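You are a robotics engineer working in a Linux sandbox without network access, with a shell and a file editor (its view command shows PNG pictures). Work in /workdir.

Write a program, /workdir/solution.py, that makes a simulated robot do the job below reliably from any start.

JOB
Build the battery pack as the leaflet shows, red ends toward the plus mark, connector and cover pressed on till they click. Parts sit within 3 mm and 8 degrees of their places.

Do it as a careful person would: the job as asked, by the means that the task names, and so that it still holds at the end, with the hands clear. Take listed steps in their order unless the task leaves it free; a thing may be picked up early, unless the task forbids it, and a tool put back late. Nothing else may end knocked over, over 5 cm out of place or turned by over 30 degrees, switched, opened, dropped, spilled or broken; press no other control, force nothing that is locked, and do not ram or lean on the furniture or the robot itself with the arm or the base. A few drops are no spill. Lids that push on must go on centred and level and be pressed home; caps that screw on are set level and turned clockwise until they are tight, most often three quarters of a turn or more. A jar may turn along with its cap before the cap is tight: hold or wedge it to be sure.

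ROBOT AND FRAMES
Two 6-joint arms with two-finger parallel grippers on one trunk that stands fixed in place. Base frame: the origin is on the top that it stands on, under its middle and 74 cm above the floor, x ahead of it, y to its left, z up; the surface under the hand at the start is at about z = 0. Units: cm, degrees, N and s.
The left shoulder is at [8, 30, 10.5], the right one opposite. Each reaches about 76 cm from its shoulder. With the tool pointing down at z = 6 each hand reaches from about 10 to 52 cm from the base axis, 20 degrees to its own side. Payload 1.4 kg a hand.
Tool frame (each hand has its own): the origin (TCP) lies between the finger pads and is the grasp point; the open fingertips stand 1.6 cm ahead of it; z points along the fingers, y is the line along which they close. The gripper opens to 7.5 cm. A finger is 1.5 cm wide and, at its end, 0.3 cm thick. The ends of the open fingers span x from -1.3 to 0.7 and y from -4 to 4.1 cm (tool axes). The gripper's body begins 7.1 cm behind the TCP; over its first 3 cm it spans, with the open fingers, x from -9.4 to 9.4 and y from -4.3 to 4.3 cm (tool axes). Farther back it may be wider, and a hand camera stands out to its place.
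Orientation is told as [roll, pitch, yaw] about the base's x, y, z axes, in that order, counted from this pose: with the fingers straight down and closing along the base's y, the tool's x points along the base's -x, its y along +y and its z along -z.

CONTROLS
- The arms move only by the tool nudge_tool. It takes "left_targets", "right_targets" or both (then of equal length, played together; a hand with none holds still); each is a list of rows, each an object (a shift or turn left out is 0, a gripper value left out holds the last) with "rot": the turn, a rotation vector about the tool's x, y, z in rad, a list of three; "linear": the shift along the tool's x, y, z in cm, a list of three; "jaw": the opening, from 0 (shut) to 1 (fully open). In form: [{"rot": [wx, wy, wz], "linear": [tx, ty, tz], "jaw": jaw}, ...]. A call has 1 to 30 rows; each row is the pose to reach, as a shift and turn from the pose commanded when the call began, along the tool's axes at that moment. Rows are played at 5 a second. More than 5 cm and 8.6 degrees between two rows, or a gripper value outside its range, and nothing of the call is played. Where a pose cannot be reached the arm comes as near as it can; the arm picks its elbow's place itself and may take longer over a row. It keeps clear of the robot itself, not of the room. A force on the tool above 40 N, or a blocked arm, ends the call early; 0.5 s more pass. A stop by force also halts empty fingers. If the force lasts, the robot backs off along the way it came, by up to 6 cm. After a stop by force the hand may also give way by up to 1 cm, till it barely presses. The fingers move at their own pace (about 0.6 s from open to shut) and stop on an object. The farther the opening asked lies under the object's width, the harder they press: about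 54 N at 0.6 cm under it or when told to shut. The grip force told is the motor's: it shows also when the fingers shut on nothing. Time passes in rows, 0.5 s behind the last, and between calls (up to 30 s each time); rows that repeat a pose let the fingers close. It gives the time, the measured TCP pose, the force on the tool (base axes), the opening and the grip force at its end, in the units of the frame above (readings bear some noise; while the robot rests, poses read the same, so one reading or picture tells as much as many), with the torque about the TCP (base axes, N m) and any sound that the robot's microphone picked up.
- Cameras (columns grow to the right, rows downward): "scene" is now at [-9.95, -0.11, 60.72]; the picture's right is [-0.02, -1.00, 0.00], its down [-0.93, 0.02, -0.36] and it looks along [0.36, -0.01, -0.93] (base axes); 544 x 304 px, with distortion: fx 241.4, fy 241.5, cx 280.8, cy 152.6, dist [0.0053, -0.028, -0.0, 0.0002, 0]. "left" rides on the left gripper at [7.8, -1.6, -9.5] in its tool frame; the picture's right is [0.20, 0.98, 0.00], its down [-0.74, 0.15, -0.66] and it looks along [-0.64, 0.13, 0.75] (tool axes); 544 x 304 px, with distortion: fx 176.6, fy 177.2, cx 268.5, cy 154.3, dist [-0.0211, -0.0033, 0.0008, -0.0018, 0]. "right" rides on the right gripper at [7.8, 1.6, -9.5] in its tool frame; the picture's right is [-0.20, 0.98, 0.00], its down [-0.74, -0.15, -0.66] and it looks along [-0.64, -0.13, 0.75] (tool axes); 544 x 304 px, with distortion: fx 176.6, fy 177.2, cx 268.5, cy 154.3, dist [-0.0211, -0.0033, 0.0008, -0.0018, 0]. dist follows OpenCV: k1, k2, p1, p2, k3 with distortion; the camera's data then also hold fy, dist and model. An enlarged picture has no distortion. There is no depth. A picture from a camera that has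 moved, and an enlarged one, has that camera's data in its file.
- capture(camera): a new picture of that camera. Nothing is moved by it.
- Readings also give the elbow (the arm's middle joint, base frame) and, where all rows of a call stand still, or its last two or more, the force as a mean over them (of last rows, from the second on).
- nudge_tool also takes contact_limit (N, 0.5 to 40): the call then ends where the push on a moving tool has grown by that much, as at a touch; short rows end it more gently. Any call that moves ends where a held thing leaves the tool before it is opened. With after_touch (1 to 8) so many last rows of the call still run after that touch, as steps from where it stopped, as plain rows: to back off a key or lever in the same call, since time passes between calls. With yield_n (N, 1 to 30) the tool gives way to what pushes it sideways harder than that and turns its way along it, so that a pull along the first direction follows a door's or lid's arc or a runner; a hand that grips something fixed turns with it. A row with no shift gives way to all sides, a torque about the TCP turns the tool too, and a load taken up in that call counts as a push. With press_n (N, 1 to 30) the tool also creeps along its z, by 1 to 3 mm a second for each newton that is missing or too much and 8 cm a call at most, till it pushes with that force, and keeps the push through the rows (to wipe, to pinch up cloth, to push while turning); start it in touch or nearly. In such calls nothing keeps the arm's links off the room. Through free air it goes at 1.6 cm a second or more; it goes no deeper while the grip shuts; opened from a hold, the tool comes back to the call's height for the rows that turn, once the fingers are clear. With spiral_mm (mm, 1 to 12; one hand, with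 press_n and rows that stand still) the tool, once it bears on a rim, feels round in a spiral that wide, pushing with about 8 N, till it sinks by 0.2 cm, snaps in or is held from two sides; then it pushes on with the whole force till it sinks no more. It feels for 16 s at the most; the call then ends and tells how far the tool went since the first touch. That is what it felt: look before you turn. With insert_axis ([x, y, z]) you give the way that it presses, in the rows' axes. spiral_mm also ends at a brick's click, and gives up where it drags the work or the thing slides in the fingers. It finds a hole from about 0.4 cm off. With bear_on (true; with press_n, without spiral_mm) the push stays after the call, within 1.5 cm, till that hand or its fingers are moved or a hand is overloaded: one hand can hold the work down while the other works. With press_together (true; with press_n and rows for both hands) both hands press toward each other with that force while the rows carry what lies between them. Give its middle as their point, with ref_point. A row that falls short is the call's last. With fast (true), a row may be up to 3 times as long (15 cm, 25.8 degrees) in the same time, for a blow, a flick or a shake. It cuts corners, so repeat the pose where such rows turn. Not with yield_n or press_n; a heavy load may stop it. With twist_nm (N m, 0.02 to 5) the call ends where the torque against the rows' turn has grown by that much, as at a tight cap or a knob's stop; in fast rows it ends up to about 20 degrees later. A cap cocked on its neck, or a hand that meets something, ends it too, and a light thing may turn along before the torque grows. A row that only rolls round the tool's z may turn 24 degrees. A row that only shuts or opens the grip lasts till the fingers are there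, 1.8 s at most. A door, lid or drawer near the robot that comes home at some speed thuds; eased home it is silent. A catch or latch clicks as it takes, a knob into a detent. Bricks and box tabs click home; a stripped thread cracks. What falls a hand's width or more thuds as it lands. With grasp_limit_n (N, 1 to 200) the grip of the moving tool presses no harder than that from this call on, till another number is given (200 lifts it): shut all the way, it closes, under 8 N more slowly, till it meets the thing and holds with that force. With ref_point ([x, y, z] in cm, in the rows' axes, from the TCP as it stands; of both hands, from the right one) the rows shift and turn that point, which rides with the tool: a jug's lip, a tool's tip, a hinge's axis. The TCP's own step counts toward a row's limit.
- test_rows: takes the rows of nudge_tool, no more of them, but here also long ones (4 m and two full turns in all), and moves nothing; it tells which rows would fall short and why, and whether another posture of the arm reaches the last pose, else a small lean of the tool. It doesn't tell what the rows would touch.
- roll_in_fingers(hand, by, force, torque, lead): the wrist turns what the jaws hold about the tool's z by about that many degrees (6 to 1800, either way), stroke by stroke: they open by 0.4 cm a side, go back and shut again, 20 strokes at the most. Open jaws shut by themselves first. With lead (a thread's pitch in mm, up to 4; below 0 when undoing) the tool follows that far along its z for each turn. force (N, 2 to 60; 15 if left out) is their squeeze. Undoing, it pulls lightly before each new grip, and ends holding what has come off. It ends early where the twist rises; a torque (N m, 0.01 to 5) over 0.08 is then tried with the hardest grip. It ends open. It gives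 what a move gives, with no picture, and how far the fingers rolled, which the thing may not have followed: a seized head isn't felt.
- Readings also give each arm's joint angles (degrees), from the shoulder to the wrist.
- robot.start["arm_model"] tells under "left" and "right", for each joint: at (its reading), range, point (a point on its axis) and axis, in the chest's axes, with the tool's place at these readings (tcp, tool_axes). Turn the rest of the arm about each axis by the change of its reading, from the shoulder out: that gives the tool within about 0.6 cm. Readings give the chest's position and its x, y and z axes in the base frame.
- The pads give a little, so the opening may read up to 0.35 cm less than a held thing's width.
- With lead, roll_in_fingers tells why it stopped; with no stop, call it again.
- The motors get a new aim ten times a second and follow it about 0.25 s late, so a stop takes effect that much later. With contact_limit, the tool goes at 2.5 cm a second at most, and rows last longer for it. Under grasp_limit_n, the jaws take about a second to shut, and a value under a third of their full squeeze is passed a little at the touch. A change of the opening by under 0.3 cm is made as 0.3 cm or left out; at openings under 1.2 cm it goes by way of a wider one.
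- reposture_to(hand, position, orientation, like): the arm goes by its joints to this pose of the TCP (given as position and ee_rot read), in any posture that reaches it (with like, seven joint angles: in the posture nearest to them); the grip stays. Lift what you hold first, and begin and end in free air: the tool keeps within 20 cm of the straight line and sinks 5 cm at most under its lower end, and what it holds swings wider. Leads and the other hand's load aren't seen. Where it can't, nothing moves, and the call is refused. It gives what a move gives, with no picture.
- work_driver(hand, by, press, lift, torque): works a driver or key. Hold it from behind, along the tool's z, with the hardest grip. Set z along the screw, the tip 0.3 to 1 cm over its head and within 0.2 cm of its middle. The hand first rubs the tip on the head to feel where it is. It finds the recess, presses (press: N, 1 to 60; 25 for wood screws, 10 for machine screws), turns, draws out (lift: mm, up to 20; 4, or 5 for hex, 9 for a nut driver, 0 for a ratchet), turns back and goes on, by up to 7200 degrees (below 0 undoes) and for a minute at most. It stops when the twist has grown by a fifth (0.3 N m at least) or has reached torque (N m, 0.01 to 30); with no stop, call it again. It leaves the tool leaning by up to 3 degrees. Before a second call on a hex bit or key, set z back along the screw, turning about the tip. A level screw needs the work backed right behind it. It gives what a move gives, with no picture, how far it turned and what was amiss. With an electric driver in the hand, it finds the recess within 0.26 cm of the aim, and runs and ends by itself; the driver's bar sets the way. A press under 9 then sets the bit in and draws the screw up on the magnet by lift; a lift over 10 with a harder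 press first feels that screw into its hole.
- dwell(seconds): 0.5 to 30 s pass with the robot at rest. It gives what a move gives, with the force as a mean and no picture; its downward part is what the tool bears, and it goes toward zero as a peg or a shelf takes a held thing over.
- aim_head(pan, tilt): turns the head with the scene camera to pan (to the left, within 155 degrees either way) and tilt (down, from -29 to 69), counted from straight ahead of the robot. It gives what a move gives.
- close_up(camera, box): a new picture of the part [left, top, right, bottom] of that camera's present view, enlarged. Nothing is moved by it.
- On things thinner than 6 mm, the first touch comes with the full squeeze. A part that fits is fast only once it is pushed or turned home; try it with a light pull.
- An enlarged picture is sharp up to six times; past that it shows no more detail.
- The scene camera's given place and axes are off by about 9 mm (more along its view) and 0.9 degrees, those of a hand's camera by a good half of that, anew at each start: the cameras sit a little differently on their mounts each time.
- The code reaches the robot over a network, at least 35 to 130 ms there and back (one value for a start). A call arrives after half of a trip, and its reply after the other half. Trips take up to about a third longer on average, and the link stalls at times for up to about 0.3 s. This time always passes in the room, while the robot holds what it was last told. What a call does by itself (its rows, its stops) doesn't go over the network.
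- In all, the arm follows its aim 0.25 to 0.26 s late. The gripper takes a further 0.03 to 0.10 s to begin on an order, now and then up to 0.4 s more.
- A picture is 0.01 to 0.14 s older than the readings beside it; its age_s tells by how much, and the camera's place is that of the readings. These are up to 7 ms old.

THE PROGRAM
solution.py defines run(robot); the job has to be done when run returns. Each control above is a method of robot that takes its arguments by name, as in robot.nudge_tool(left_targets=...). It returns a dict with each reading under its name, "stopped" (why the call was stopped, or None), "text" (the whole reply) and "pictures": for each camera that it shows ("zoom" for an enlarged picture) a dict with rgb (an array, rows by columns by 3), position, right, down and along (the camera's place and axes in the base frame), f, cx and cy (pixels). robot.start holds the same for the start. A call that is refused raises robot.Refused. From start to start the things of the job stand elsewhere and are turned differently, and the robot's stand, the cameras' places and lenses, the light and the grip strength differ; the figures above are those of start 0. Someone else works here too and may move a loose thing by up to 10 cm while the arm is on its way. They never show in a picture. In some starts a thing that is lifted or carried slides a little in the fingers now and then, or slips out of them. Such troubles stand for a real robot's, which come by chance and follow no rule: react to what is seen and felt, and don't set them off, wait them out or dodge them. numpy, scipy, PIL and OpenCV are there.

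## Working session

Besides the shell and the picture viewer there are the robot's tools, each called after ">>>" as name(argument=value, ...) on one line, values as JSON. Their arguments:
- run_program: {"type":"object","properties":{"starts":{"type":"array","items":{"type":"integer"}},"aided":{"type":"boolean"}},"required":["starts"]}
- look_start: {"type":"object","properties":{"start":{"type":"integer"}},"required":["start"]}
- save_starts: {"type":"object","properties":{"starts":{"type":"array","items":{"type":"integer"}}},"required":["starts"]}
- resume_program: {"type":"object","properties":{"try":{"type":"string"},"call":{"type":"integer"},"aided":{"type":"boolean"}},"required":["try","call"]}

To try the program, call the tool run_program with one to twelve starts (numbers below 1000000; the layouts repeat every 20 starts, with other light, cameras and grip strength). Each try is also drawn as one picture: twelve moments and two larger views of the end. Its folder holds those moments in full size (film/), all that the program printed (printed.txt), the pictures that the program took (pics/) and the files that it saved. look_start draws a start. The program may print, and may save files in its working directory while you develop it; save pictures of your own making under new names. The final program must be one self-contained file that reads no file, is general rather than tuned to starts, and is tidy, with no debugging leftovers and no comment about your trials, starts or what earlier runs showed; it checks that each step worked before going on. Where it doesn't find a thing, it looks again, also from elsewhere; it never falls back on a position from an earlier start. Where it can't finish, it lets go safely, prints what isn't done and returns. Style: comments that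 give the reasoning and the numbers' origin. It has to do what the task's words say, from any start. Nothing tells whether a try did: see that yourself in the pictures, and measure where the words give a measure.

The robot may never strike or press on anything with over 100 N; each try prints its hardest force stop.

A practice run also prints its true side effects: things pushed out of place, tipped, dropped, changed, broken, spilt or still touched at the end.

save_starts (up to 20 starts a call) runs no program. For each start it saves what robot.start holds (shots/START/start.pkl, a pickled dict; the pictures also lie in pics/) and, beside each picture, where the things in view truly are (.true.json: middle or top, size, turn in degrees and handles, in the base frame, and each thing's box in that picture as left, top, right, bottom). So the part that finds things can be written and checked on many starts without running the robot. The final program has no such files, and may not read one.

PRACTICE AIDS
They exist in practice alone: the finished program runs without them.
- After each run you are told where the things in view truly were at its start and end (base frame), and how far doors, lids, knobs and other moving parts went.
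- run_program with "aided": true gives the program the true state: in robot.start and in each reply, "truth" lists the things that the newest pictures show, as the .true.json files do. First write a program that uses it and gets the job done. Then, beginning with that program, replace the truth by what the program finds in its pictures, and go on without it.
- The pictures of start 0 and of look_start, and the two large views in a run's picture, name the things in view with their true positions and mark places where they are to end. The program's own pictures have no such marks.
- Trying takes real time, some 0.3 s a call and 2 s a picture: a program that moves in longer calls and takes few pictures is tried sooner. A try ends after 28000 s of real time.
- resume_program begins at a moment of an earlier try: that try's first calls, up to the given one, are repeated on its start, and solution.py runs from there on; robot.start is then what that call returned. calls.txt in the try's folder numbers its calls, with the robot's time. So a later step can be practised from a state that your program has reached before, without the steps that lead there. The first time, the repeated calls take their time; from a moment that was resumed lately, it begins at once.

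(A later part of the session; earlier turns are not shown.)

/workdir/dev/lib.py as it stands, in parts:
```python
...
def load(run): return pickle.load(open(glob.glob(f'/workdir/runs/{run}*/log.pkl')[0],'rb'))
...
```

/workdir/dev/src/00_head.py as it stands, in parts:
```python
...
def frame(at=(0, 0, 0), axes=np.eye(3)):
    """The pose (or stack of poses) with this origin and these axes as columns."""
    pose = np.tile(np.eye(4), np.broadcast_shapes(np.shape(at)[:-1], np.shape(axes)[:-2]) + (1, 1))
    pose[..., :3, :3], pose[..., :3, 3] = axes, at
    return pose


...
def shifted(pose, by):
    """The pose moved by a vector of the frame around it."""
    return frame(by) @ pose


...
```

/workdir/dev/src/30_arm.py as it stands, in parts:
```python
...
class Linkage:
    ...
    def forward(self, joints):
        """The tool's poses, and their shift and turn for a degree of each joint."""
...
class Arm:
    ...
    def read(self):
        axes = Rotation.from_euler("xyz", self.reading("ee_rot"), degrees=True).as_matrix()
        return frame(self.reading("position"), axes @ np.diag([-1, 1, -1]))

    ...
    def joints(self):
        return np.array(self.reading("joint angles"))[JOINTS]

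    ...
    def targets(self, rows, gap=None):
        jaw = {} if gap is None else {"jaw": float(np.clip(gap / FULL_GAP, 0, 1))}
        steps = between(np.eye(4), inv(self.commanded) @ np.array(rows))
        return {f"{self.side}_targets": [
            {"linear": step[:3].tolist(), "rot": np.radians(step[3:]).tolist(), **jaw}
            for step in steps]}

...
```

```bash
cd /workdir; cat dev/src/30_arm.py; cat dev/lib.py dev/tools.py dev/exp0.py
```

```text
# -------------------------------------------------------------------------------- arms

JOINTS = [0, 1, 3, 4, 5, 6]         # the third of the seven readings belongs to no joint
FULL_GAP = 7.5
# Joints 2 to 6 with the hand drawn in: pointing down, 24 cm from the arm's base, 12 cm up.
DRAWN_IN = np.array([-4., 103., 81., 90., 0.])


def skew(vectors):
    return np.cross(np.eye(3), vectors[..., None, :])


class Linkage:
    """An arm's joints as the robot reads them. Works on whole stacks of poses."""

    def __init__(self, start, side):
        model, chest = start["arm_model"][side], start["chest position"]
        self.at, self.range, self.points, axes = (
            np.array(model[key])[JOINTS] for key in ("at", "range", "point", "axis"))
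        self.points, self.axes = self.points + chest, unit(axes)
        self.tool = frame(np.add(model["tcp"], chest),
                          Rotation.from_matrix(np.transpose(model["tool_axes"])).as_matrix())

    def forward(self, joints):
        """The tool's poses, and their shift and turn for a degree of each joint."""
        change = np.radians(joints - self.at)[..., None, None]
        cross = skew(self.axes)
        links = np.tile(np.eye(4), joints.shape + (1, 1))
        links[..., :3, :3] += np.sin(change) * cross + (1 - np.cos(change)) * (cross @ cross)
        links[..., :3, 3] = self.points - (links[..., :3, :3] @ self.points[..., None])[..., 0]
        for i in range(1, 6):
            links[:, i] = links[:, i - 1] @ links[:, i]
        poses = links[:, 5] @ self.tool
        axes = (links[..., :3, :3] @ self.axes[..., None])[..., 0]
        points = (links[..., :3, :3] @ self.points[..., None])[..., 0] + links[..., :3, 3]
        shifts = np.radians(np.cross(axes, poses[:, None, :3, 3] - points))
        return poses, np.concatenate([shifts, axes], 2).transpose(0, 2, 1)

    def inverse(self, goals):
        """Joint angles for the goals, and the degrees left to the nearest joint's end
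        (below 0 where a goal is out of reach)."""
        offset = goals[:, :2, 3] - self.points[0, :2]
        bearing = np.degrees(np.arctan2(offset[:, 1], offset[:, 0]))
        yaw = np.degrees(np.arctan2(-goals[:, 0, 1], goals[:, 1, 1]))
        joints = np.tile([0., 25, 85, 60, 90, 0], (len(goals), 1))
        joints[:, 0], joints[:, 5] = bearing, (bearing - yaw + 180) % 360 - 180
        weight = np.array([1, 1, 1, .3, .3, .3])        # a degree counts as 3 mm
        for _ in range(25):
            poses, jacobian = self.forward(joints)
            miss, jacobian = between(poses, goals) * weight, jacobian * weight[:, None]
            back = jacobian.transpose(0, 2, 1)
            step = np.linalg.solve(back @ jacobian + 1e-4 * np.eye(6), back @ miss[..., None])
            step = step[..., 0] / np.maximum(1, np.abs(step).max(1) / 15)
            joints = np.clip(joints + step, *self.range.T)
            if np.abs(step).max() < 1e-3:
                break
        room = np.minimum(joints - self.range[:, 0], self.range[:, 1] - joints).min(1)
        return joints, np.where(norm(miss, axis=1) < .02, room, -1)


class Arm:
    """One arm: where its hand truly is, and how to bring it somewhere."""

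    # What the readings may be off by: the base's place, each joint's zero, the hand's seat
    # on the wrist, and the sag of the three lifting joints for 30 cm of reach.
    DOUBT = np.r_[1.5, 1.5, .2, 1.5, 1, 1.5, 3, 2.5, 2.5, .4, .4, .3, .7, .7, 1, .5, .5, .5]
    PLAY = np.array([.07, .07, .07, .15, .15, .15])         # left over by the gears' play

    def __init__(self, rig, side):
        self.rig, self.side = rig, side
        self.linkage = Linkage(rig.readings, side)
        self.commanded = self.read
        self.mount = inv(self.read) @ camera_pose(rig.readings["pictures"][side])
        self.calibrated = False
        self.stiffness, self.evidence = np.diag(1 / self.DOUBT ** 2), np.zeros(len(self.DOUBT))
        self.last_joints, self.last_rest = self.joints, np.zeros(6)
        self.lag = np.zeros(6)
        self.load = self.grip = None        # the held part, and its pose in the tool frame

    # -- readings

    def reading(self, name):
        return self.rig.readings[f"{self.side}_{name}"]

    @property
    def read(self):
        axes = Rotation.from_euler("xyz", self.reading("ee_rot"), degrees=True).as_matrix()
        return frame(self.reading("position"), axes @ np.diag([-1, 1, -1]))

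    @property
    def joints(self):
        return np.array(self.reading("joint angles"))[JOINTS]

    @property
    def gap(self):
        return self.reading("finger_gap")

    # -- from readings to the truth and back

    def error_terms(self, joints):
        poses, jacobian = self.linkage.forward(joints)
        seat = np.zeros_like(jacobian)
        seat[:, :3, :3] = seat[:, 3:, 3:] = poses[:, :3, :3]
        reach = norm(poses[:, :2, 3] - self.linkage.points[0, :2], axis=1)[:, None, None]
        base = np.broadcast_to(np.eye(6, 3), (len(joints), 6, 3))
        return np.concatenate([base, jacobian, seat, jacobian[..., 1:4] * (reach / 30 - 1)], 2)

    def error(self, joints):
        """Shift and turn from the read to the true hand. What the fitted terms left
        unexplained at the last look still holds nearby."""
        near = np.exp(-.5 * np.sum(((joints - self.last_joints) / 15) ** 2, 1))
        fitted = np.linalg.solve(self.stiffness, self.evidence)
        return self.error_terms(joints) @ fitted + near[:, None] * self.last_rest

    def learn(self, true_hand):
        """Takes in where a look at the jig has shown the hand to be."""
        joints = self.joints[None]
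        terms, seen = self.error_terms(joints)[0], between(self.read, inv(self.rig.base) @ true_hand)
        # A second look from the same posture tells nothing new about the terms.
        if not self.evidence.any() or norm(joints - self.last_joints) > 6:
            self.stiffness += terms.T @ (terms / self.PLAY[:, None] ** 2)
            self.evidence += terms.T @ (seen / self.PLAY ** 2)
        self.last_joints = joints[0]
        self.last_rest = seen - terms @ np.linalg.solve(self.stiffness, self.evidence)

    @property
    def hand(self):
        return self.rig.base @ moved(self.read, self.error(self.joints[None])[0])

    def hands_at(self, joints):
        return self.rig.base @ moved(self.linkage.forward(joints)[0], self.error(joints))

    def solve(self, hands):
        """Readings, joint angles and room to the joints' ends with the hand at these poses."""
        readings = goals = inv(self.rig.base) @ hands
        joints, room = self.linkage.inverse(goals)
        for _ in range(2):
            readings = moved(goals, -self.error(joints))
            joints, room = self.linkage.inverse(readings)
        return readings, joints, room

    # -- moving

    def rows(self, poses, longest=(4.5, 8)):
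        """Poses on straight lines from the commanded pose through the given ones."""
        rows = [self.commanded]
        for pose in poses:
            start, step = rows[-1], between(rows[-1], pose)
            count = int(np.ceil(max(norm(step[:3]) / longest[0], norm(step[3:]) / longest[1], 1)))
            rows += [moved(start, step * (i + 1) / count) for i in range(count)]
        return rows[1:]

    def targets(self, rows, gap=None):
        jaw = {} if gap is None else {"jaw": float(np.clip(gap / FULL_GAP, 0, 1))}
        steps = between(np.eye(4), inv(self.commanded) @ np.array(rows))
        return {f"{self.side}_targets": [
            {"linear": step[:3].tolist(), "rot": np.radians(step[3:]).tolist(), **jaw}
            for step in steps]}

    def play(self, poses, gap=None, longest=(4.5, 8), **options):
        """Commands read poses; true if nothing stopped the arm and no row fell short."""
        rows = self.rows(poses, longest)
        for first in range(0, len(rows), 30):
            reply = self.rig.call("nudge_tool", **self.targets(rows[first:first + 30], gap), **options)
            self.commanded = rows[first:first + 30][-1]
            if reply["stopped"] or "out of reach" in reply["text"]:
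                self.commanded = self.read
                return False
        return True

    def set_gap(self, gap, **options):
        self.play([self.commanded] * 2, gap, **options)

    def shift(self, by, gap=None, **options):
        """A straight move from the commanded pose."""
        return self.play([shifted(self.commanded, np.asarray(by) @ self.rig.base[:3, :3])],
                         gap, **options)

    def settle(self, hand, height=1.2, tolerance=.05, tries=3):
        """Brings the hand to a pose exactly, coming down on it.

        A joint sticks up to 0.4 degrees short of its aim and its gears have play. Run up
        to from the same side, it always stops short by the same lag, which is allowed for.
        """
        (goal,), joints, _ = self.solve(hand[None])
        run_up = self.linkage.forward(joints)[1][0] @ np.array([.8, -.7, -.6, 1.2, 1.2, 1.2])
        for _ in range(tries):
            aim = moved(goal, self.lag)
            above = shifted(aim, height * Z)
            risen = shifted(self.commanded, max(above[2, 3] - self.commanded[2, 3], 0) * Z)
            aside = moved(above, run_up)
            if not self.play([risen, aside, aside, above, above, shifted(aim, height / 2 * Z), aim]):
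                return False
            miss = between(self.read, goal)
            self.lag = np.clip(self.lag + .85 * miss, -1, 1)
            if norm(miss[:2]) < tolerance and abs(miss[2]) < 2 * tolerance and norm(miss[3:]) < .5:
                break
        return True
import glob,os,sys,pickle,time,json
for _f in sorted(glob.glob('/workdir/dev/src/*.py')): exec(compile(open(_f).read(),_f,'exec'))
from PIL import Image
np.set_printoptions(precision=3,suppress=True,linewidth=170)
def load(run): return pickle.load(open(glob.glob(f'/workdir/runs/{run}*/log.pkl')[0],'rb'))
def bytag(log,tag,name='close_up'): return [list(e[2]['pictures'].values())[0] for e in log if e[0]==name and e[1]['tag']==tag]
def draw(view,items,others=(),s=2,g=.65,sp=2.5):
    im=np.clip(view.image/max(1.,np.percentile(view.image,99.5)),0,1)**g
    im=cv2.resize((im*255).astype(np.uint8),None,fx=s,fy=s,interpolation=cv2.INTER_CUBIC)
    cols=[(255,255,0),(255,0,255),(0,255,0),(255,0,0)]
    for i,(sh,po) in enumerate(items):
        pts=outline(sh,po,view,[o for o in list(others)+list(items) if o[1] is not po],sp)[0]
        for u in np.round((view.project(pts)+.5)*s-.5).astype(int):
            if 0<=u[0]<im.shape[1] and 0<=u[1]<im.shape[0]: im[u[1],u[0]]=cols[i%4]
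    return im
def sheet(ims,cols,out='/tmp/o.png'):
    h=max(i.shape[0] for i in ims);w=max(i.shape[1] for i in ims);rows=(len(ims)+cols-1)//cols
    W=np.zeros((h*rows,w*cols,3),np.uint8)
    for k,i in enumerate(ims): W[k//cols*h:k//cols*h+i.shape[0],k%cols*w:k%cols*w+i.shape[1]]=i
    Image.fromarray(W).save(out)
def tool(r,h='right'): return frame(r[h+'_position'],Rotation.from_euler('xyz',r[h+'_ee_rot'],degrees=True).as_matrix()@np.diag([-1,1,-1]))
def state_before(log,pic):
    "last readings before a picture"
    last={}
    for e in log:
        last={**last,**e[2]}
        if any(p is pic for p in e[2].get('pictures',{}).values()): return last
def face(view,pose,o,a,b,ra,rb,s=60,grid=1.):
    A,B=np.meshgrid(np.arange(ra[0],ra[1],1/s),np.arange(rb[1],rb[0],-1/s))
    uv=view.project(carry(pose,np.array(o)+A[...,None]*a+B[...,None]*b))
    im=(np.clip(view.sample(uv,.3)/1.3,0,1)**.7*255).astype(np.uint8).copy()
    for g in np.arange(np.ceil(ra[0]/grid)*grid,ra[1],grid):
        u=int(round((g-ra[0])*s));im[::5,min(u,im.shape[1]-1)]=(255,0,255);cv2.putText(im,'%g'%round(g,2),(u+2,12),0,.4,(255,0,0),1)
    for g in np.arange(np.ceil(rb[0]/grid)*grid,rb[1],grid):
        u=int(round((rb[1]-g)*s));im[min(u,im.shape[0]-1),::5]=(255,0,255);cv2.putText(im,'%g'%round(g,2),(2,u-2),0,.4,(255,0,0),1)
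    return im
import numpy as np, pickle, cv2
from PIL import Image
def load(run): return pickle.load(open(f'/workdir/runs/{run}/log.pkl','rb'))
def stitch(pics,f=None):
    f=f or pics[0]['f']
    ext=np.array([[(-p['cx'])/p['f'],(-p['cy'])/p['f'],(p['rgb'].shape[1]-1-p['cx'])/p['f'],(p['rgb'].shape[0]-1-p['cy'])/p['f']] for p in pics])
    x0,y0=ext[:,:2].min(0);x1,y1=ext[:,2:].max(0)
    W,H=int((x1-x0)*f),int((y1-y0)*f);cx,cy=-x0*f,-y0*f
    out=np.zeros((H,W,3),np.uint8)
    for p in pics:
        s=f/p['f'];M=np.array([[s,0,cx-s*p['cx']],[0,s,cy-s*p['cy']]])
        im=cv2.warpAffine(p['rgb'],M,(W,H),flags=cv2.INTER_CUBIC,borderMode=cv2.BORDER_REPLICATE)
        m=cv2.warpAffine(np.ones(p['rgb'].shape[:2],np.uint8),M,(W,H),flags=cv2.INTER_NEAREST)>0
        out[m]=im[m]
    q=dict(pics[0]);q.update(rgb=out,f=f,cx=cx,cy=cy);return q
def bytag(log,tag): return [e[2]['pictures']['zoom'] for e in log if e[0]=='close_up' and e[1]['tag']==tag]
def gam(im,g=0.6): return (255*(im/255.)**g).astype(np.uint8)
from scipy.spatial.transform import Rotation as Rot
def T(R,p):
    M=np.eye(4);M[:3,:3]=R;M[:3,3]=p;return M
def campose(p): return T(Rot.from_matrix(np.array([p['right'],p['down'],p['along']]).T).as_matrix(),p['position'])
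def proj(p,C,X):
    Xc=(np.asarray(X,float)-C[:3,3])@C[:3,:3]
    return np.stack([p['f']*Xc[...,0]/Xc[...,2]+p['cx'],p['f']*Xc[...,1]/Xc[...,2]+p['cy']],-1)
def rect(p,C,x0,x1,y0,y1,z,s=50,grid=1,g=.65):
    ys=np.arange(y1,y0,-1/s);xs=np.arange(x1,x0,-1/s)
    Y,X=np.meshgrid(ys,xs);uv=proj(p,C,np.stack([X,Y,np.full_like(X,z)],-1)).astype(np.float32)
    im=gam(cv2.remap(p['rgb'],uv[...,0],uv[...,1],cv2.INTER_CUBIC),g).copy()
    if grid:
        for y in np.arange(np.ceil(y0/grid)*grid,y1,grid):
            u=int(round((y1-y)*s));im[::6,min(u,im.shape[1]-1)]=(255,255,0);cv2.putText(im,'%g'%round(y,2),(u+2,12),0,.4,(255,0,0),1)
        for x in np.arange(np.ceil(x0/grid)*grid,x1,grid):
            v=int(round((x1-x)*s));im[min(v,im.shape[0]-1),::6]=(255,255,0);cv2.putText(im,'%g'%round(x,2),(2,v-2),0,.4,(255,0,0),1)
    return im
import numpy as np, pickle, time
from scipy.spatial.transform import Rotation as Rot
R0=np.diag([-1.,1,-1])
def rpy2R(rpy): return Rot.from_euler('xyz',rpy,degrees=True).as_matrix()@R0
def T(R,p):
    M=np.eye(4);M[:3,:3]=R;M[:3,3]=p;return M
def pose(p,rpy): return T(rpy2R(rpy),p)
class Bot:
    def __init__(s,robot):
        s.r=robot; s.log=[('start',None,robot.start,0)]; s.last=robot.start
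        s.cmd={h:s.meas(h) for h in('left','right')}
    def meas(s,h): return pose(s.last[h+'_position'],s.last[h+'_ee_rot'])
    def call(s,name,tag=None,**k):
        t=time.time(); r=getattr(s.r,name)(**k); dt=time.time()-t
        s.log.append((name,dict(k,tag=tag,cmd={h:v.copy() for h,v in s.cmd.items()}),r,dt))
        if 'left_position' in r or 'right_position' in r: s.last={**s.last,**r}
        if name!="close_up" and name!="capture" and r["stopped"]: print(len(s.log)-1,name,tag,'%.2f'%dt,list(r.get('pictures',{}).keys()),r['stopped'])
        return r
    def go(s,h,G,jaw=None,step=3.,hold=1,tag=None,**k):
        D=np.linalg.inv(s.cmd[h])@G
        rv=Rot.from_matrix(D[:3,:3]).as_rotvec(); t=D[:3,3]
        n=int(max(1,np.ceil(np.linalg.norm(t)/step),np.ceil(np.degrees(np.linalg.norm(rv))/7)))
        rows=[]
        for i in list(range(1,n+1))+[n]*hold:
            row={'rot':list(map(float,rv*i/n)),'linear':list(map(float,t*i/n))}
            if jaw is not None: row['jaw']=jaw
            rows.append(row)
        s.cmd[h]=G.copy()
        r=s.call('nudge_tool',tag=tag,**{h+'_targets':rows},**k)
        E=np.linalg.inv(G)@s.meas(h)
        if 0: print("   err",np.round(s.meas(h)[:3,3]-G[:3,3],2),np.round(np.degrees(G[:3,:3]@Rot.from_matrix(E[:3,:3]).as_rotvec()),1),s.last[h+'_wrist_force'],s.last[h+'_joint angles'])
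        return r
    def save(s): pickle.dump(s.log,open('log.pkl','wb'))

class Kin:
    def __init__(s,start,h):
        m=start['arm_model'][h]; k=[0,1,3,4,5,6]
        s.at=np.array(m['at'])[k]; s.rng=np.array(m['range'])[k]
        s.pt=np.array(m['point'])[k]+np.array(start['chest position']); s.ax=np.array(m['axis'])[k]
        s.ax/=np.linalg.norm(s.ax,axis=1)[:,None]
        s.M=T(Rot.from_matrix(np.array(m['tool_axes']).T).as_matrix(),np.array(m['tcp'])+np.array(start['chest position']))
    def fk(s,q,jac=False):
        A=np.eye(4);ax=[];pt=[]
        Rs=Rot.from_rotvec(s.ax*np.radians(q-s.at)[:,None]).as_matrix()
        for i in range(6):
            ax.append(A[:3,:3]@s.ax[i]);pt.append(A[:3,:3]@s.pt[i]+A[:3,3])
            A=A@T(Rs[i],s.pt[i]-Rs[i]@s.pt[i])
        A=A@s.M
        if not jac: return A
        ax=np.array(ax);pt=np.array(pt)
        return A,np.vstack([np.cross(ax,A[:3,3]-pt).T,ax.T])
    def ik(s,G,q):
        q=np.array(q,float)
        for _ in range(60):
            A,J=s.fk(q,True)
            e=np.r_[G[:3,3]-A[:3,3],20*Rot.from_matrix(G[:3,:3]@A[:3,:3].T).as_rotvec()]
            if np.linalg.norm(e)<1e-3: break
            J[3:]*=20
            d=np.degrees(np.linalg.solve(J.T@J+.3*np.eye(6),J.T@e)); d*=min(1,20/np.abs(d).max())
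            q=np.clip(q+d,s.rng[:,0]+1,s.rng[:,1]-1)
        return q,np.linalg.norm(e)
def q6(r,h): return np.array(r[h+'_joint angles'])[[0,1,3,4,5,6]]
def campose(p): return T(Rot.from_matrix(np.array([p['right'],p['down'],p['along']]).T).as_matrix(),p['position'])
def proj_full(p,Xc):
    x=Xc[:,0]/Xc[:,2];y=Xc[:,1]/Xc[:,2];k1,k2,p1,p2,k3=p['dist'];r2=x*x+y*y;g=1+k1*r2+k2*r2*r2
    return np.c_[p['f']*(x*g+2*p1*x*y+p2*(r2+2*x*x))+p['cx'],p['fy']*(y*g+p1*(r2+2*y*y)+2*p2*x*y)+p['cy']]
def cover(b,cam,tag,pts,w=110,maxn=14):
    p=b.call('capture',tag=tag,camera=cam)['pictures'][cam]
    C=np.linalg.inv(campose(p));Xc=np.array(pts)@C[:3,:3].T+C[:3,3];Xc=Xc[Xc[:,2]>2]
    Xc=Xc[np.hypot(Xc[:,0],Xc[:,1])<1.9*Xc[:,2]]
    uv=proj_full(p,Xc);uv=uv[(uv[:,0]>0)&(uv[:,0]<544)&(uv[:,1]>0)&(uv[:,1]<304)]
    h=w*304/544;lo=np.maximum(uv.min(0)-8,0);hi=np.minimum(uv.max(0)+8,[544,304])
    nx=int(np.ceil((hi[0]-lo[0])/w/.92));ny=int(np.ceil((hi[1]-lo[1])/h/.92))
    for y in np.linspace(lo[1],hi[1]-h,ny):
        for x in np.linspace(lo[0],hi[0]-w,nx):
            x=np.clip(x,0,544-w);y=np.clip(y,0,304-h)
            if ((uv[:,0]>x-5)&(uv[:,0]<x+w+5)&(uv[:,1]>y-5)&(uv[:,1]<y+h+5)).any():
                b.call('close_up',tag=tag,camera=cam,box=[float(x),float(y),float(x+w),float(y+h)])
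def grid(x0,x1,y0,y1,z): return np.array([[x,y,z] for x in np.linspace(x0,x1,12) for y in np.linspace(y0,y1,30)])
```

```bash
cd /workdir; cat solution.py | tail -60; ls runs/009_start7 runs/009_start7/pics | head -30; ls shots/0 shots/0/pics; cat shots/0/pics/000_scene.true.json | head -c 3000
```

```text
        for i in range(6):
            ax.append(A[:3,:3]@s.ax[i]);pt.append(A[:3,:3]@s.pt[i]+A[:3,3])
            A=A@T(Rs[i],s.pt[i]-Rs[i]@s.pt[i])
        A=A@s.M
        if not jac: return A
        ax=np.array(ax);pt=np.array(pt)
        return A,np.vstack([np.cross(ax,A[:3,3]-pt).T,ax.T])
    def ik(s,G,q):
        q=np.array(q,float)
        for _ in range(60):
            A,J=s.fk(q,True)
            e=np.r_[G[:3,3]-A[:3,3],20*Rot.from_matrix(G[:3,:3]@A[:3,:3].T).as_rotvec()]
            if np.linalg.norm(e)<1e-3: break
            J[3:]*=20
            d=np.degrees(np.linalg.solve(J.T@J+.3*np.eye(6),J.T@e)); d*=min(1,20/np.abs(d).max())
            q=np.clip(q+d,s.rng[:,0]+1,s.rng[:,1]-1)
        return q,np.linalg.norm(e)
def q6(r,h): return np.array(r[h+'_joint angles'])[[0,1,3,4,5,6]]
def campose(p): return T(Rot.from_matrix(np.array([p['right'],p['down'],p['along']]).T).as_matrix(),p['position'])
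def proj_full(p,Xc):
    x=Xc[:,0]/Xc[:,2];y=Xc[:,1]/Xc[:,2];k1,k2,p1,p2,k3=p['dist'];r2=x*x+y*y;g=1+k1*r2+k2*r2*r2
    return np.c_[p['f']*(x*g+2*p1*x*y+p2*(r2+2*x*x))+p['cx'],p['fy']*(y*g+p1*(r2+2*y*y)+2*p2*x*y)+p['cy']]
def cover(b,cam,tag,pts,w=110,maxn=14):
    p=b.call('capture',tag=tag,camera=cam)['pictures'][cam]
    C=np.linalg.inv(campose(p));Xc=np.array(pts)@C[:3,:3].T+C[:3,3];Xc=Xc[Xc[:,2]>2]
    Xc=Xc[np.hypot(Xc[:,0],Xc[:,1])<1.9*Xc[:,2]]
    uv=proj_full(p,Xc);uv=uv[(uv[:,0]>0)&(uv[:,0]<544)&(uv[:,1]>0)&(uv[:,1]<304)]
    h=w*304/544;lo=np.maximum(uv.min(0)-8,0);hi=np.minimum(uv.max(0)+8,[544,304])
    nx=int(np.ceil((hi[0]-lo[0])/w/.92));ny=int(np.ceil((hi[1]-lo[1])/h/.92))
    for y in np.linspace(lo[1],hi[1]-h,ny):
        for x in np.linspace(lo[0],hi[0]-w,nx):
            x=np.clip(x,0,544-w);y=np.clip(y,0,304-h)
            if ((uv[:,0]>x-5)&(uv[:,0]<x+w+5)&(uv[:,1]>y-5)&(uv[:,1]<y+h+5)).any():
                b.call('close_up',tag=tag,camera=cam,box=[float(x),float(y),float(x+w),float(y+h)])
def grid(x0,x1,y0,y1,z): return np.array([[x,y,z] for x in np.linspace(x0,x1,12) for y in np.linspace(y0,y1,30)])

def run(robot):
    b=Bot(robot)
    b.go('left',pose([32,28,22],[0,0,0]));b.go('right',pose([32,-28,22],[0,0,0]))
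    b.go('left',pose([20,8,20],[0,-25,-80]))
    p=b.call('capture',tag='w',camera='left')['pictures']['left'];C=campose(p)
    P=C[:3,3]+C[:3,:3]@np.array([-.05,.06,1])*25;print(P)
    for yaw in (-20,0,20,45,70):
        G=pose(P,[0,0,yaw])
        r=b.go('right',G,jaw=0.4,hold=4);print(r['right_position'],r['right_ee_rot'])
        t='Y%d'%yaw
        b.call('capture',tag=t,camera='left')
        for box in ([205,115,300,168],[205,155,300,208]):
            b.call('close_up',tag=t,camera='left',box=box)
    b.go('right',pose(P+[0,-10,0],[0,0,0]),jaw=1.,hold=4)
    b.go('right',pose([24,-40,16],[0,0,0]),jaw=1.,hold=4)
    b.go('left',pose([14,12,14],[0,20,-70]),jaw=1.,hold=4)
    for j in (1,.6,.3,0.):
        for h in('right','left'):
            b.go(h,b.cmd[h],jaw=j,hold=4)
            b.call('capture',tag='%s%g'%(h,j),camera=h)
            for box in ([200,105,290,155],[255,95,345,145],[190,100,370,200],[100,95,440,285]):
                if h=='left': box=[537-box[2],box[1],537-box[0],box[3]]
                b.call('close_up',tag='%s%g'%(h,j),camera=h,box=box)
    b.save()
runs/009_start7:
calls.txt
film
film.png
log.pkl
pics
printed.txt
solution.py

runs/009_start7/pics:
000_left.json
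000_left.png
000_right.json
000_right.png
000_scene.json
000_scene.png
005_left.json
005_left.png
007_left.json
007_left.png
008_zoom.json
008_zoom.png
009_zoom.json
009_zoom.png
012_left.json
012_left.png
013_zoom.json
013_zoom.png
014_zoom.json
014_zoom.png
shots/0:
pics
start.pkl

shots/0/pics:
000_left.json
000_left.png
000_left.true.json
000_right.json
000_right.png
000_right.true.json
000_scene.json
000_scene.png
000_scene.true.json
{"time_s": 0.0, "things": [{"name": "battery cell", "centre": [15.9, 22.5, 1.5], "size": [1.8, 1.8, 6.5], "yaw": 90.0, "tilt": 90, "foot_top_z": [0.5, 2.4], "box": [188, 133, 199, 158]}, {"name": "battery cell", "centre": [15.9, 17.9, 1.5], "size": [1.8, 1.8, 6.5], "yaw": 90.0, "tilt": 90, "foot_top_z": [0.5, 2.4], "box": [206, 132, 215, 157]}, {"name": "battery cell", "centre": [15.9, 13.3, 1.5], "size": [1.8, 1.8, 6.5], "yaw": 90.0, "tilt": 90, "foot_top_z": [0.5, 2.4], "box": [223, 132, 232, 157]}, {"name": "battery cell", "centre": [15.9, 8.7, 1.5], "size": [1.8, 1.8, 6.5], "yaw": 90.0, "tilt": 90, "foot_top_z": [0.5, 2.4], "box": [241, 132, 249, 157]}, {"name": "battery cell", "centre": [15.9, 4.1, 1.5], "size": [1.8, 1.8, 6.5], "yaw": 90.0, "tilt": 90, "foot_top_z": [0.5, 2.4], "box": [258, 132, 266, 157]}, {"name": "battery cell", "centre": [15.4, -2.8, 1.4], "size": [1.8, 1.8, 6.5], "yaw": 92.0, "tilt": 90, "foot_top_z": [0.5, 2.3], "box": [284, 133, 292, 159]}, {"name": "blue contact plate", "centre": [15.9, -16.9, 1.4], "size": [0.4, 4.5, 1.8], "yaw": -90.0, "tilt": 0, "foot_top_z": [0.5, 2.4], "box": [339, 135, 344, 153]}, {"name": "white contact plate", "centre": [15.9, -6.5, 1.4], "size": [0.4, 4.5, 1.8], "yaw": -90.0, "tilt": 0, "foot_top_z": [0.5, 2.4], "box": [301, 135, 303, 154]}, {"name": "white contact plate", "centre":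 [15.9, -22.1, 1.4], "size": [0.4, 4.5, 1.8], "yaw": -90.0, "tilt": 0, "foot_top_z": [0.5, 2.4], "box": [359, 135, 364, 153]}, {"name": "red contact plate", "centre": [15.9, -11.7, 1.4], "size": [0.4, 4.5, 1.8], "yaw": -90.0, "tilt": 0, "foot_top_z": [0.5, 2.4], "box": [320, 135, 324, 153]}, {"name": "protection board", "centre": [0.6, -16.3, 0.9], "size": [12.0, 0.5, 1.8], "yaw": 78.0, "tilt": 0, "foot_top_z": [0.0, 1.9], "box": [320, 196, 370, 207]}, {"name": "battery connector", "centre": [36.0, -4.7, 0.8], "size": [1.2, 3.6, 1.6], "yaw": -18.0, "tilt": 0, "foot_top_z": [0.0, 1.6], "box": [287, 79, 300, 88]}, {"name": "battery cover", "centre": [38.2, 11.1, 0.6], "size": [22.4, 5.9, 1.2], "yaw": -87.0, "tilt": 0, "foot_top_z": [0.0, 1.3], "box": [203, 67, 279, 89]}, {"name": "lid hinge", "centre": [28.9, 36.0, 1.4], "size": [3.2, 1.4, 1.2], "yaw": 0.0, "tilt": 0, "foot_top_z": [0.8, 2.1], "box": [149, 98, 157, 109]}, {"name": "lid hinge", "centre": [28.9, 41.0, 1.4], "size": [3.2, 1.4, 1.2], "yaw": 0.0, "tilt": 0, "foot_top_z": [0.8, 2.1], "box": [132, 99, 139, 110]}, {"name": "flat battery", "centre": [37.4, 46.0, 1.3], "size": [15.0, 5.4, 0.9], "yaw": -90.0, "tilt": 0, "foot_top_z": [0.8, 1.7], "box": [118, 72, 152, 88]}]}
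```

View /workdir/start0/pics/000_scene.png

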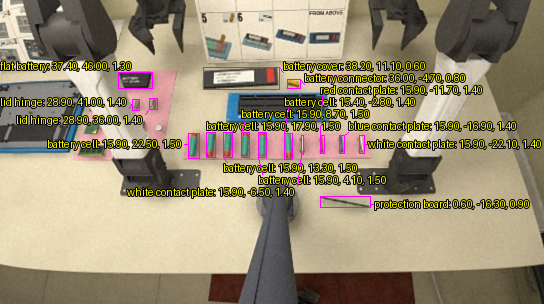

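```bash
cd /workdir; cat > /tmp/a.py <<'E'
exec(open('/workdir/dev/lib.py').read())
log=load('009')
for e in log[:12]:
    print(e[0],{k:v for k,v in (e[1] or {}).items() if k in('camera','box','tag')},list(e[2].get('pictures',{}).keys()),round(e[3],2))
print(log[1][2]['text'])
p=log[0][2]['pictures']['scene'];print({k:v for k,v in p.items() if k!='rgb'})
for e in log:
    if e[0]=='close_up':
        p=e[2]['pictures']['zoom'];print(e[1]['box'],{k:v for k,v in p.items() if k!='rgb'},p['rgb'].shape);break
print(log[0][2].keys())
print(log[0][2]['arm_model']['right'])
E
python3 /tmp/a.py; cat dev/t1.py | head -50; cat dev/col.py | head -40
```

```text
start {} ['scene', 'right', 'left'] 0
nudge_tool {'tag': None} [] 0.75
nudge_tool {'tag': None} [] 0.53
nudge_tool {'tag': None} [] 1.81
capture {'camera': 'left', 'tag': 'w'} ['left'] 0.7
nudge_tool {'tag': None} [] 1.93
capture {'camera': 'left', 'tag': 'Y-20'} ['left'] 0.51
close_up {'camera': 'left', 'box': [205, 115, 300, 168], 'tag': 'Y-20'} ['zoom'] 0.41
close_up {'camera': 'left', 'box': [205, 155, 300, 208], 'tag': 'Y-20'} ['zoom'] 0.34
nudge_tool {'tag': None} [] 1.04
capture {'camera': 'left', 'tag': 'Y0'} ['left'] 0.63
close_up {'camera': 'left', 'box': [205, 115, 300, 168], 'tag': 'Y0'} ['zoom'] 0.4
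clock: 1.2
left_position: [36.23, 28.96, 16.47]
left_ee_rot: [-0.3, 0.1, 0.0]
left_wrist_force: [0.0, 0.2, 0.6]
left_wrist_torque: [-0.01, -0.02, -0.04]
left_finger_gap: 7.49
left_grasp_force: 0.0
left_joint angles: [1.6, 17.4, 0.0, 75.4, 87.3, 89.7, 1.6]
left_elbow: [15.9, 29.71, 35.72]
left hand out of reach, approached as far as the arm can: row 3 (row 3: joint 4 at its end (1 is at the shoulder); short by 1.8 cm and 0.0 degrees)
right_position: [39.74, -29.63, 12.48]
right_ee_rot: [0.2, 1.8, 0.2]
right_wrist_force: [0.4, -0.3, 0.4]
right_wrist_torque: [0.0, -0.01, -0.02]
right_finger_gap: 7.49
right_grasp_force: 0.1
right_joint angles: [0.5, 26.4, 0.0, 72.3, 83.0, 89.8, 0.3]
right_elbow: [19.72, -29.88, 34.09]
left joints allow a turn about the tool's z of: [120.0, -120.0]
chest position: [0.0, 0.01, 10.5]
chest axes: [[1.0, 0.0, 0.0], [0.0, 1.0, 0.0], [0.0, 0.0, 1.0]]
head pan, tilt: [1.0, 53.4]
{'position': array([-7.86,  0.14, 62.64]), 'right': array([ 0.017, -1.   ,  0.   ]), 'down': array([-0.802, -0.014, -0.597]), 'along': array([ 0.597,  0.01 , -0.802]), 'f': 255.8, 'cx': 280.8, 'cy': 152.6, 'fy': 255.9, 'dist': array([ 0.005, -0.028, -0.   ,  0.   ,  0.   ]), 'model': 'radial', 'age_s': 0.022}
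[205, 115, 300, 168] {'position': array([20.38, 19.53, 20.06]), 'right': array([ 0.928,  0.36 , -0.094]), 'down': array([ 0.232, -0.36 ,  0.904]), 'along': array([ 0.291, -0.861, -0.418]), 'f': 1008.6, 'cx': 363.2, 'cy': 226.8, 'age_s': 0.016} (307, 544, 3)
dict_keys(['stopped', 'text', 'clock', 'left_position', 'left_ee_rot', 'left_wrist_force', 'left_wrist_torque', 'left_finger_gap', 'left_grasp_force', 'left_joint angles', 'left_elbow', 'right_position', 'right_ee_rot', 'right_wrist_force', 'right_wrist_torque', 'right_finger_gap', 'right_grasp_force', 'right_joint angles', 'right_elbow', 'chest position', 'chest axes', 'head pan, tilt', 'truth', 'pictures', 'arm_model'])
{'at': [0.48, 26.4, 0.0, 72.35, 83.0, 89.81, 0.29], 'range': [[-148.0, 173.0], [-88.0, 118.0], [0.0, 0.0], [2.0, 175.0], [-88.0, 88.0], [2.0, 178.0], [-118.0, 118.0]], 'point': [[6.0, -30.0, -4.09], [8.0, -29.98, 0.0], [8.0, -29.98, 0.0], [19.74, -29.88, 23.65], [44.87, -29.67, 25.85], [48.59, -29.64, 18.33], [44.53, -29.66, 14.93]], 'axis': [[0.0, 0.0, 1.0], [-0.0084, 1.0, 0.0], [0.0, 0.0, 0.0], [-0.0084, 1.0, 0.0], [-0.0084, 1.0, 0.0], [-0.9995, -0.0084, 0.0306], [-0.0306, 0.003, -0.9995]], 'slides': [False, False, False, False, False, False, False], 'tcp': [39.73, -29.64, 1.97], 'tool_axes': [[-0.9995, -0.0033, 0.0306], [-0.0032, 1.0, 0.0031], [-0.0306, 0.003, -0.9995]]}
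from lib import *
L=load('005');L2=load('006');Cs,P=pickle.load(open('ba1.pkl','rb'))
W=np.array([185,171,138.]);rng=np.random.default_rng(1)
I=np.eye(4);tab=[(TABLE_TOP,I)]
for t in 'abcdefghijklmno':
    LL=L if t<'k' else L2
    pic=bytag(LL,t,'capture')[0];C=shifted(camera_pose(pic),[-38.6,10,0])
    t0=time.time()
    v=View(pic,W,C);f=Fit(JIG,I,[v],tab,[.7,.7,.7,3,3,3],frame(C[:3,3]),reaches=(28,12,5,2.5))
    C1=inv(f.pose)@C;t1=time.time()
    vs=[View(p,W,C1) for p in bytag(LL,t)]
    f2=Fit(JIG,I,vs,tab,[.3,.3,.3,1,1,1],frame(C1[:3,3]),reaches=(5,2.5))
    C2=inv(f2.pose)@C1
    print(t,'%.2f %.2f'%(f.quality,f2.quality),f.count,f2.count,'wide-zoom',between(C2,C1),'zoom-ba',between(Cs[t],C2),'%.2f %.2f'%(t1-t0,time.time()-t1))
    Cs[t]=C2
pickle.dump(Cs,open('cs.pkl','wb'))
from tools import *
for i in range(20):
    s=pickle.load(open(f'../shots/{i}/start.pkl','rb'));out=[]
    for c in('scene','left','right'):
        im=s['pictures'][c]['rgb'].reshape(-1,3).astype(float);l=im.sum(1)
        b=im[(l>np.percentile(l,50))&(l<np.percentile(l,85))];m=np.median(b,0);out.append('%s %.2f %.2f'%(m.astype(int),m[0]/m[1],m[2]/m[1]))
    im=s['pictures']['scene']['rgb'].astype(float)
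    hp=im-cv2.blur(im,(3,3))
    print(i,' | '.join(out),'noise %.1f'%(1.48*np.median(np.abs(hp[...,1]))),s['pictures']['right']['f'],s['pictures']['scene']['f'],s['pictures']['right']['dist'][:2])
L=load('005_start7')
for p in bytag(L,'d')[:8]:
    print(p['rgb'].mean((0,1)).round(), np.percentile(p['rgb'].reshape(-1,3),90,axis=0))
p=bytag(L,'d')[5];Image.fromarray(cv2.resize(p['rgb'][100:200,150:330],None,fx=7,fy=7,interpolation=cv2.INTER_NEAREST)).save('/tmp/o.png')
```

```bash
cd /workdir; cat > dev/survey.py <<'E'
import pickle
class Rig0:
    def __init__(s,robot):
        s.robot,s.readings,s.base=robot,dict(robot.start),np.eye(4); s.log=[('start',{},robot.start,0)]
    def call(s,name,tag=None,**k):
        r=getattr(s.robot,name)(**k); s.readings.update(r); s.log.append((name,dict(k,tag=tag),r,0)); return r
def run(robot):
    rig=Rig0(robot); arms=[Arm(rig,h) for h in('left','right')]
    rig.call('aim_head',pan=0,tilt=60)
    T={}
    for a,s in zip(arms,(1,-1)):
        q0=a.joints; q1=np.array([q0[0],2.6,103,74.3,90,0]); q2=q1.copy(); q2[0]=s*65
        Q=np.vstack([np.linspace(q0,q1,8)[1:],np.linspace(q1,q2,12)[1:]])
        rows=list(a.linkage.forward(Q)[0]); T.update(a.targets(rows)); a.commanded=rows[-1]
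    r=rig.call('nudge_tool',**T); print(r['stopped'],'out of reach' in r['text'],r['left_position'],r['right_position'])
    rig.call('capture',tag='wide',camera='scene')
    rig.call('close_up',tag='full',camera='scene',box=[0,0,544,304])
    for i in range(3):
        for j in range(3):
            rig.call('close_up',tag='tile',camera='scene',box=[178*j,99*i,178*j+188,99*i+106])
    for b in ([200,50,400,250],[200,0,300,300],[0,100,544,160]):
        p=rig.call('close_up',tag='odd',camera='scene',box=b)['pictures']['zoom']; print(p['rgb'].shape,p['f'])
    a=arms[1]
    G=frame([51.6,-5.5,1],np.diag([-1,1,-1]))
    r=rig.call('test_rows',**a.targets([G,shifted(G,[-10,0,0])])); print({k:v for k,v in r.items() if k not in('truth',)})
    pickle.dump(rig.log,open('log.pkl','wb'))
E
cat dev/src/*.py dev/survey.py > solution.py
```

```text
(no output)
```

>>> run_program(starts=[0], aided=true)

```text
start 0: the program ran to its end; ended at 6 s after 17 calls; force stops 0; side effects: none; picture: runs/010_start0/film.png
truly, at the start (base frame, cm): battery cell middle [15.9, 22.5, 1.5], turned 90.0 degrees; battery cell middle [15.9, 17.9, 1.5], turned 90.0 degrees; battery cell middle [15.9, 13.3, 1.5], turned 90.0 degrees; battery cell middle [15.9, 8.7, 1.5], turned 90.0 degrees; battery cell middle [15.9, 4.1, 1.5], turned 90.0 degrees; battery cell middle [15.4, -2.8, 1.4], turned 92.0 degrees; blue contact plate middle [15.9, -16.9, 1.4], turned -90.0 degrees; white contact plate middle [15.9, -6.5, 1.4], turned -90.0 degrees; white contact plate middle [15.9, -22.1, 1.4], turned -90.0 degrees; red contact plate middle [15.9, -11.7, 1.4], turned -90.0 degrees; protection board middle [0.6, -16.3, 0.9], turned 78.0 degrees; battery connector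 middle [36.0, -4.7, 0.8], turned -18.0 degrees; battery cover middle [38.2, 11.1, 0.6], turned -87.0 degrees; lid hinge middle [28.9, 36.0, 1.4], turned 0.0 degrees; lid hinge middle [28.9, 41.0, 1.4], turned 0.0 degrees; flat battery middle [37.4, 46.0, 1.3], turned -90.0 degrees
truly, at the end (base frame, cm): battery cell middle [15.9, 22.5, 1.5], turned 90.0 degrees; battery cell middle [15.9, 17.9, 1.5], turned 90.0 degrees; battery cell middle [15.9, 13.3, 1.5], turned 90.0 degrees; battery cell middle [15.9, 8.7, 1.5], turned 90.0 degrees; battery cell middle [15.9, 4.1, 1.5], turned 90.0 degrees; battery cell middle [15.4, -2.8, 1.4], turned 92.0 degrees; blue contact plate middle [15.9, -16.9, 1.4], turned -90.0 degrees; white contact plate middle [15.9, -6.5, 1.4], turned -90.0 degrees; white contact plate middle [15.9, -22.1, 1.4], turned -90.0 degrees; red contact plate middle [15.9, -11.7, 1.4], turned -90.0 degrees; protection board middle [0.6, -16.3, 0.9], turned 78.0 degrees; battery connector middle [36.0, -4.7, 0.8], turned -18.0 degrees; battery cover middle [38.2, 11.1, 0.6], turned -87.0 degrees; coin cell middle [21.4, 33.0, 1.0], turned -90.0 degrees; port board middle [21.4, 38.5, 1.3], turned -90.0 degrees; lid hinge middle [28.9, 36.0, 1.4], turned 0.0 degrees
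None False [16.33, 8.29, 12.11] [16.07, -51.78, 12.18]
(307, 544, 3) 369.8
(307, 544, 3) 246.1
(307, 544, 3) 228.3
{'stopped': None, 'text': 'right hand would fall short: row 1, 2 (row 1: joint 4 at its end (1 is at the shoulder); short by 5.1 cm and 5.0 degrees; another posture of the arm reaches the last pose)', 'right hand would fall short': 'row 1, 2 (row 1: joint 4 at its end (1 is at the shoulder); short by 5.1 cm and 5.0 degrees; another posture of the arm reaches the last pose)', 'pictures': {}}
```

```bash
cd /workdir; cat > /tmp/a.py <<'E'
exec(open('/workdir/dev/lib.py').read())
log=load('010')
for h in('left','right'):
    m=log[0][2]['arm_model'][h];print(h);print(np.c_[m['at'],m['range'],m['point'],m['axis']])
E
python3 /tmp/a.py
```

```text
left
[[   0.42  -148.     173.       6.      30.      -4.09     0.       0.      -1.   ]
 [  25.81   -88.     118.       8.      29.98     0.       0.007    1.       0.   ]
 [   0.       0.       0.       8.      29.98     0.       0.       0.       0.   ]
 [  76.47     2.     175.      19.49    29.9     23.77     0.007    1.       0.   ]
 [  79.04   -88.      88.      44.71    29.71    24.42     0.007    1.       0.   ]
 [  89.74     2.     178.      48.49    29.69    16.94     1.      -0.007   -0.023]
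 [   0.33  -118.     118.      44.46    29.7     13.5      0.023    0.004    1.   ]]
right
[[   0.44  -148.     173.       6.     -30.      -4.09     0.       0.       1.   ]
 [  26.54   -88.     118.       8.     -29.98     0.      -0.008    1.       0.   ]
 [   0.       0.       0.       8.     -29.98     0.       0.       0.       0.   ]
 [  73.66     2.     175.      19.79   -29.89    23.62    -0.008    1.       0.   ]
 [  81.82   -88.      88.      44.97   -29.7     25.19    -0.008    1.       0.   ]
 [  89.71     2.     178.      48.66   -29.67    17.66    -0.999   -0.008    0.035]
 [   0.46  -118.     118.      44.58   -29.69    14.27    -0.035    0.005   -0.999]]
```

```bash
cd /workdir; python3 - <<'E'
import re
p='dev/src/30_arm.py';s=open(p).read()
s=s.replace("""        joints[:, 0], joints[:, 5] = bearing, (bearing - yaw + 180) % 360 - 180
""","""        sense = np.sign(self.axes[0, 2])        # the left arm is the right one's mirror image
        joints[:, 0], joints[:, 5] = sense * bearing, sense * ((bearing - yaw + 180) % 360 - 180)
""")
s=s.replace("DRAWN_IN = np.array([-4., 103., 81., 90., 0.])","DRAWN_IN = np.array([2.6, 103, 74.3, 90, 0])")
open(p,'w').write(s)
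p='dev/survey.py';s=open(p).read()
s=s.replace("q2[0]=s*65","q2[0]=-65")
s=s[:s.index("    for b in ([200")]+"    pickle.dump(rig.log,open('log.pkl','wb'))\n"
s=s.replace("; print(r['stopped'],'out of reach' in r['text'],r['left_position'],r['right_position'])","")
open(p,'w').write(s)
E
cat dev/src/*.py dev/survey.py > solution.py
```

```text
(no output)
```

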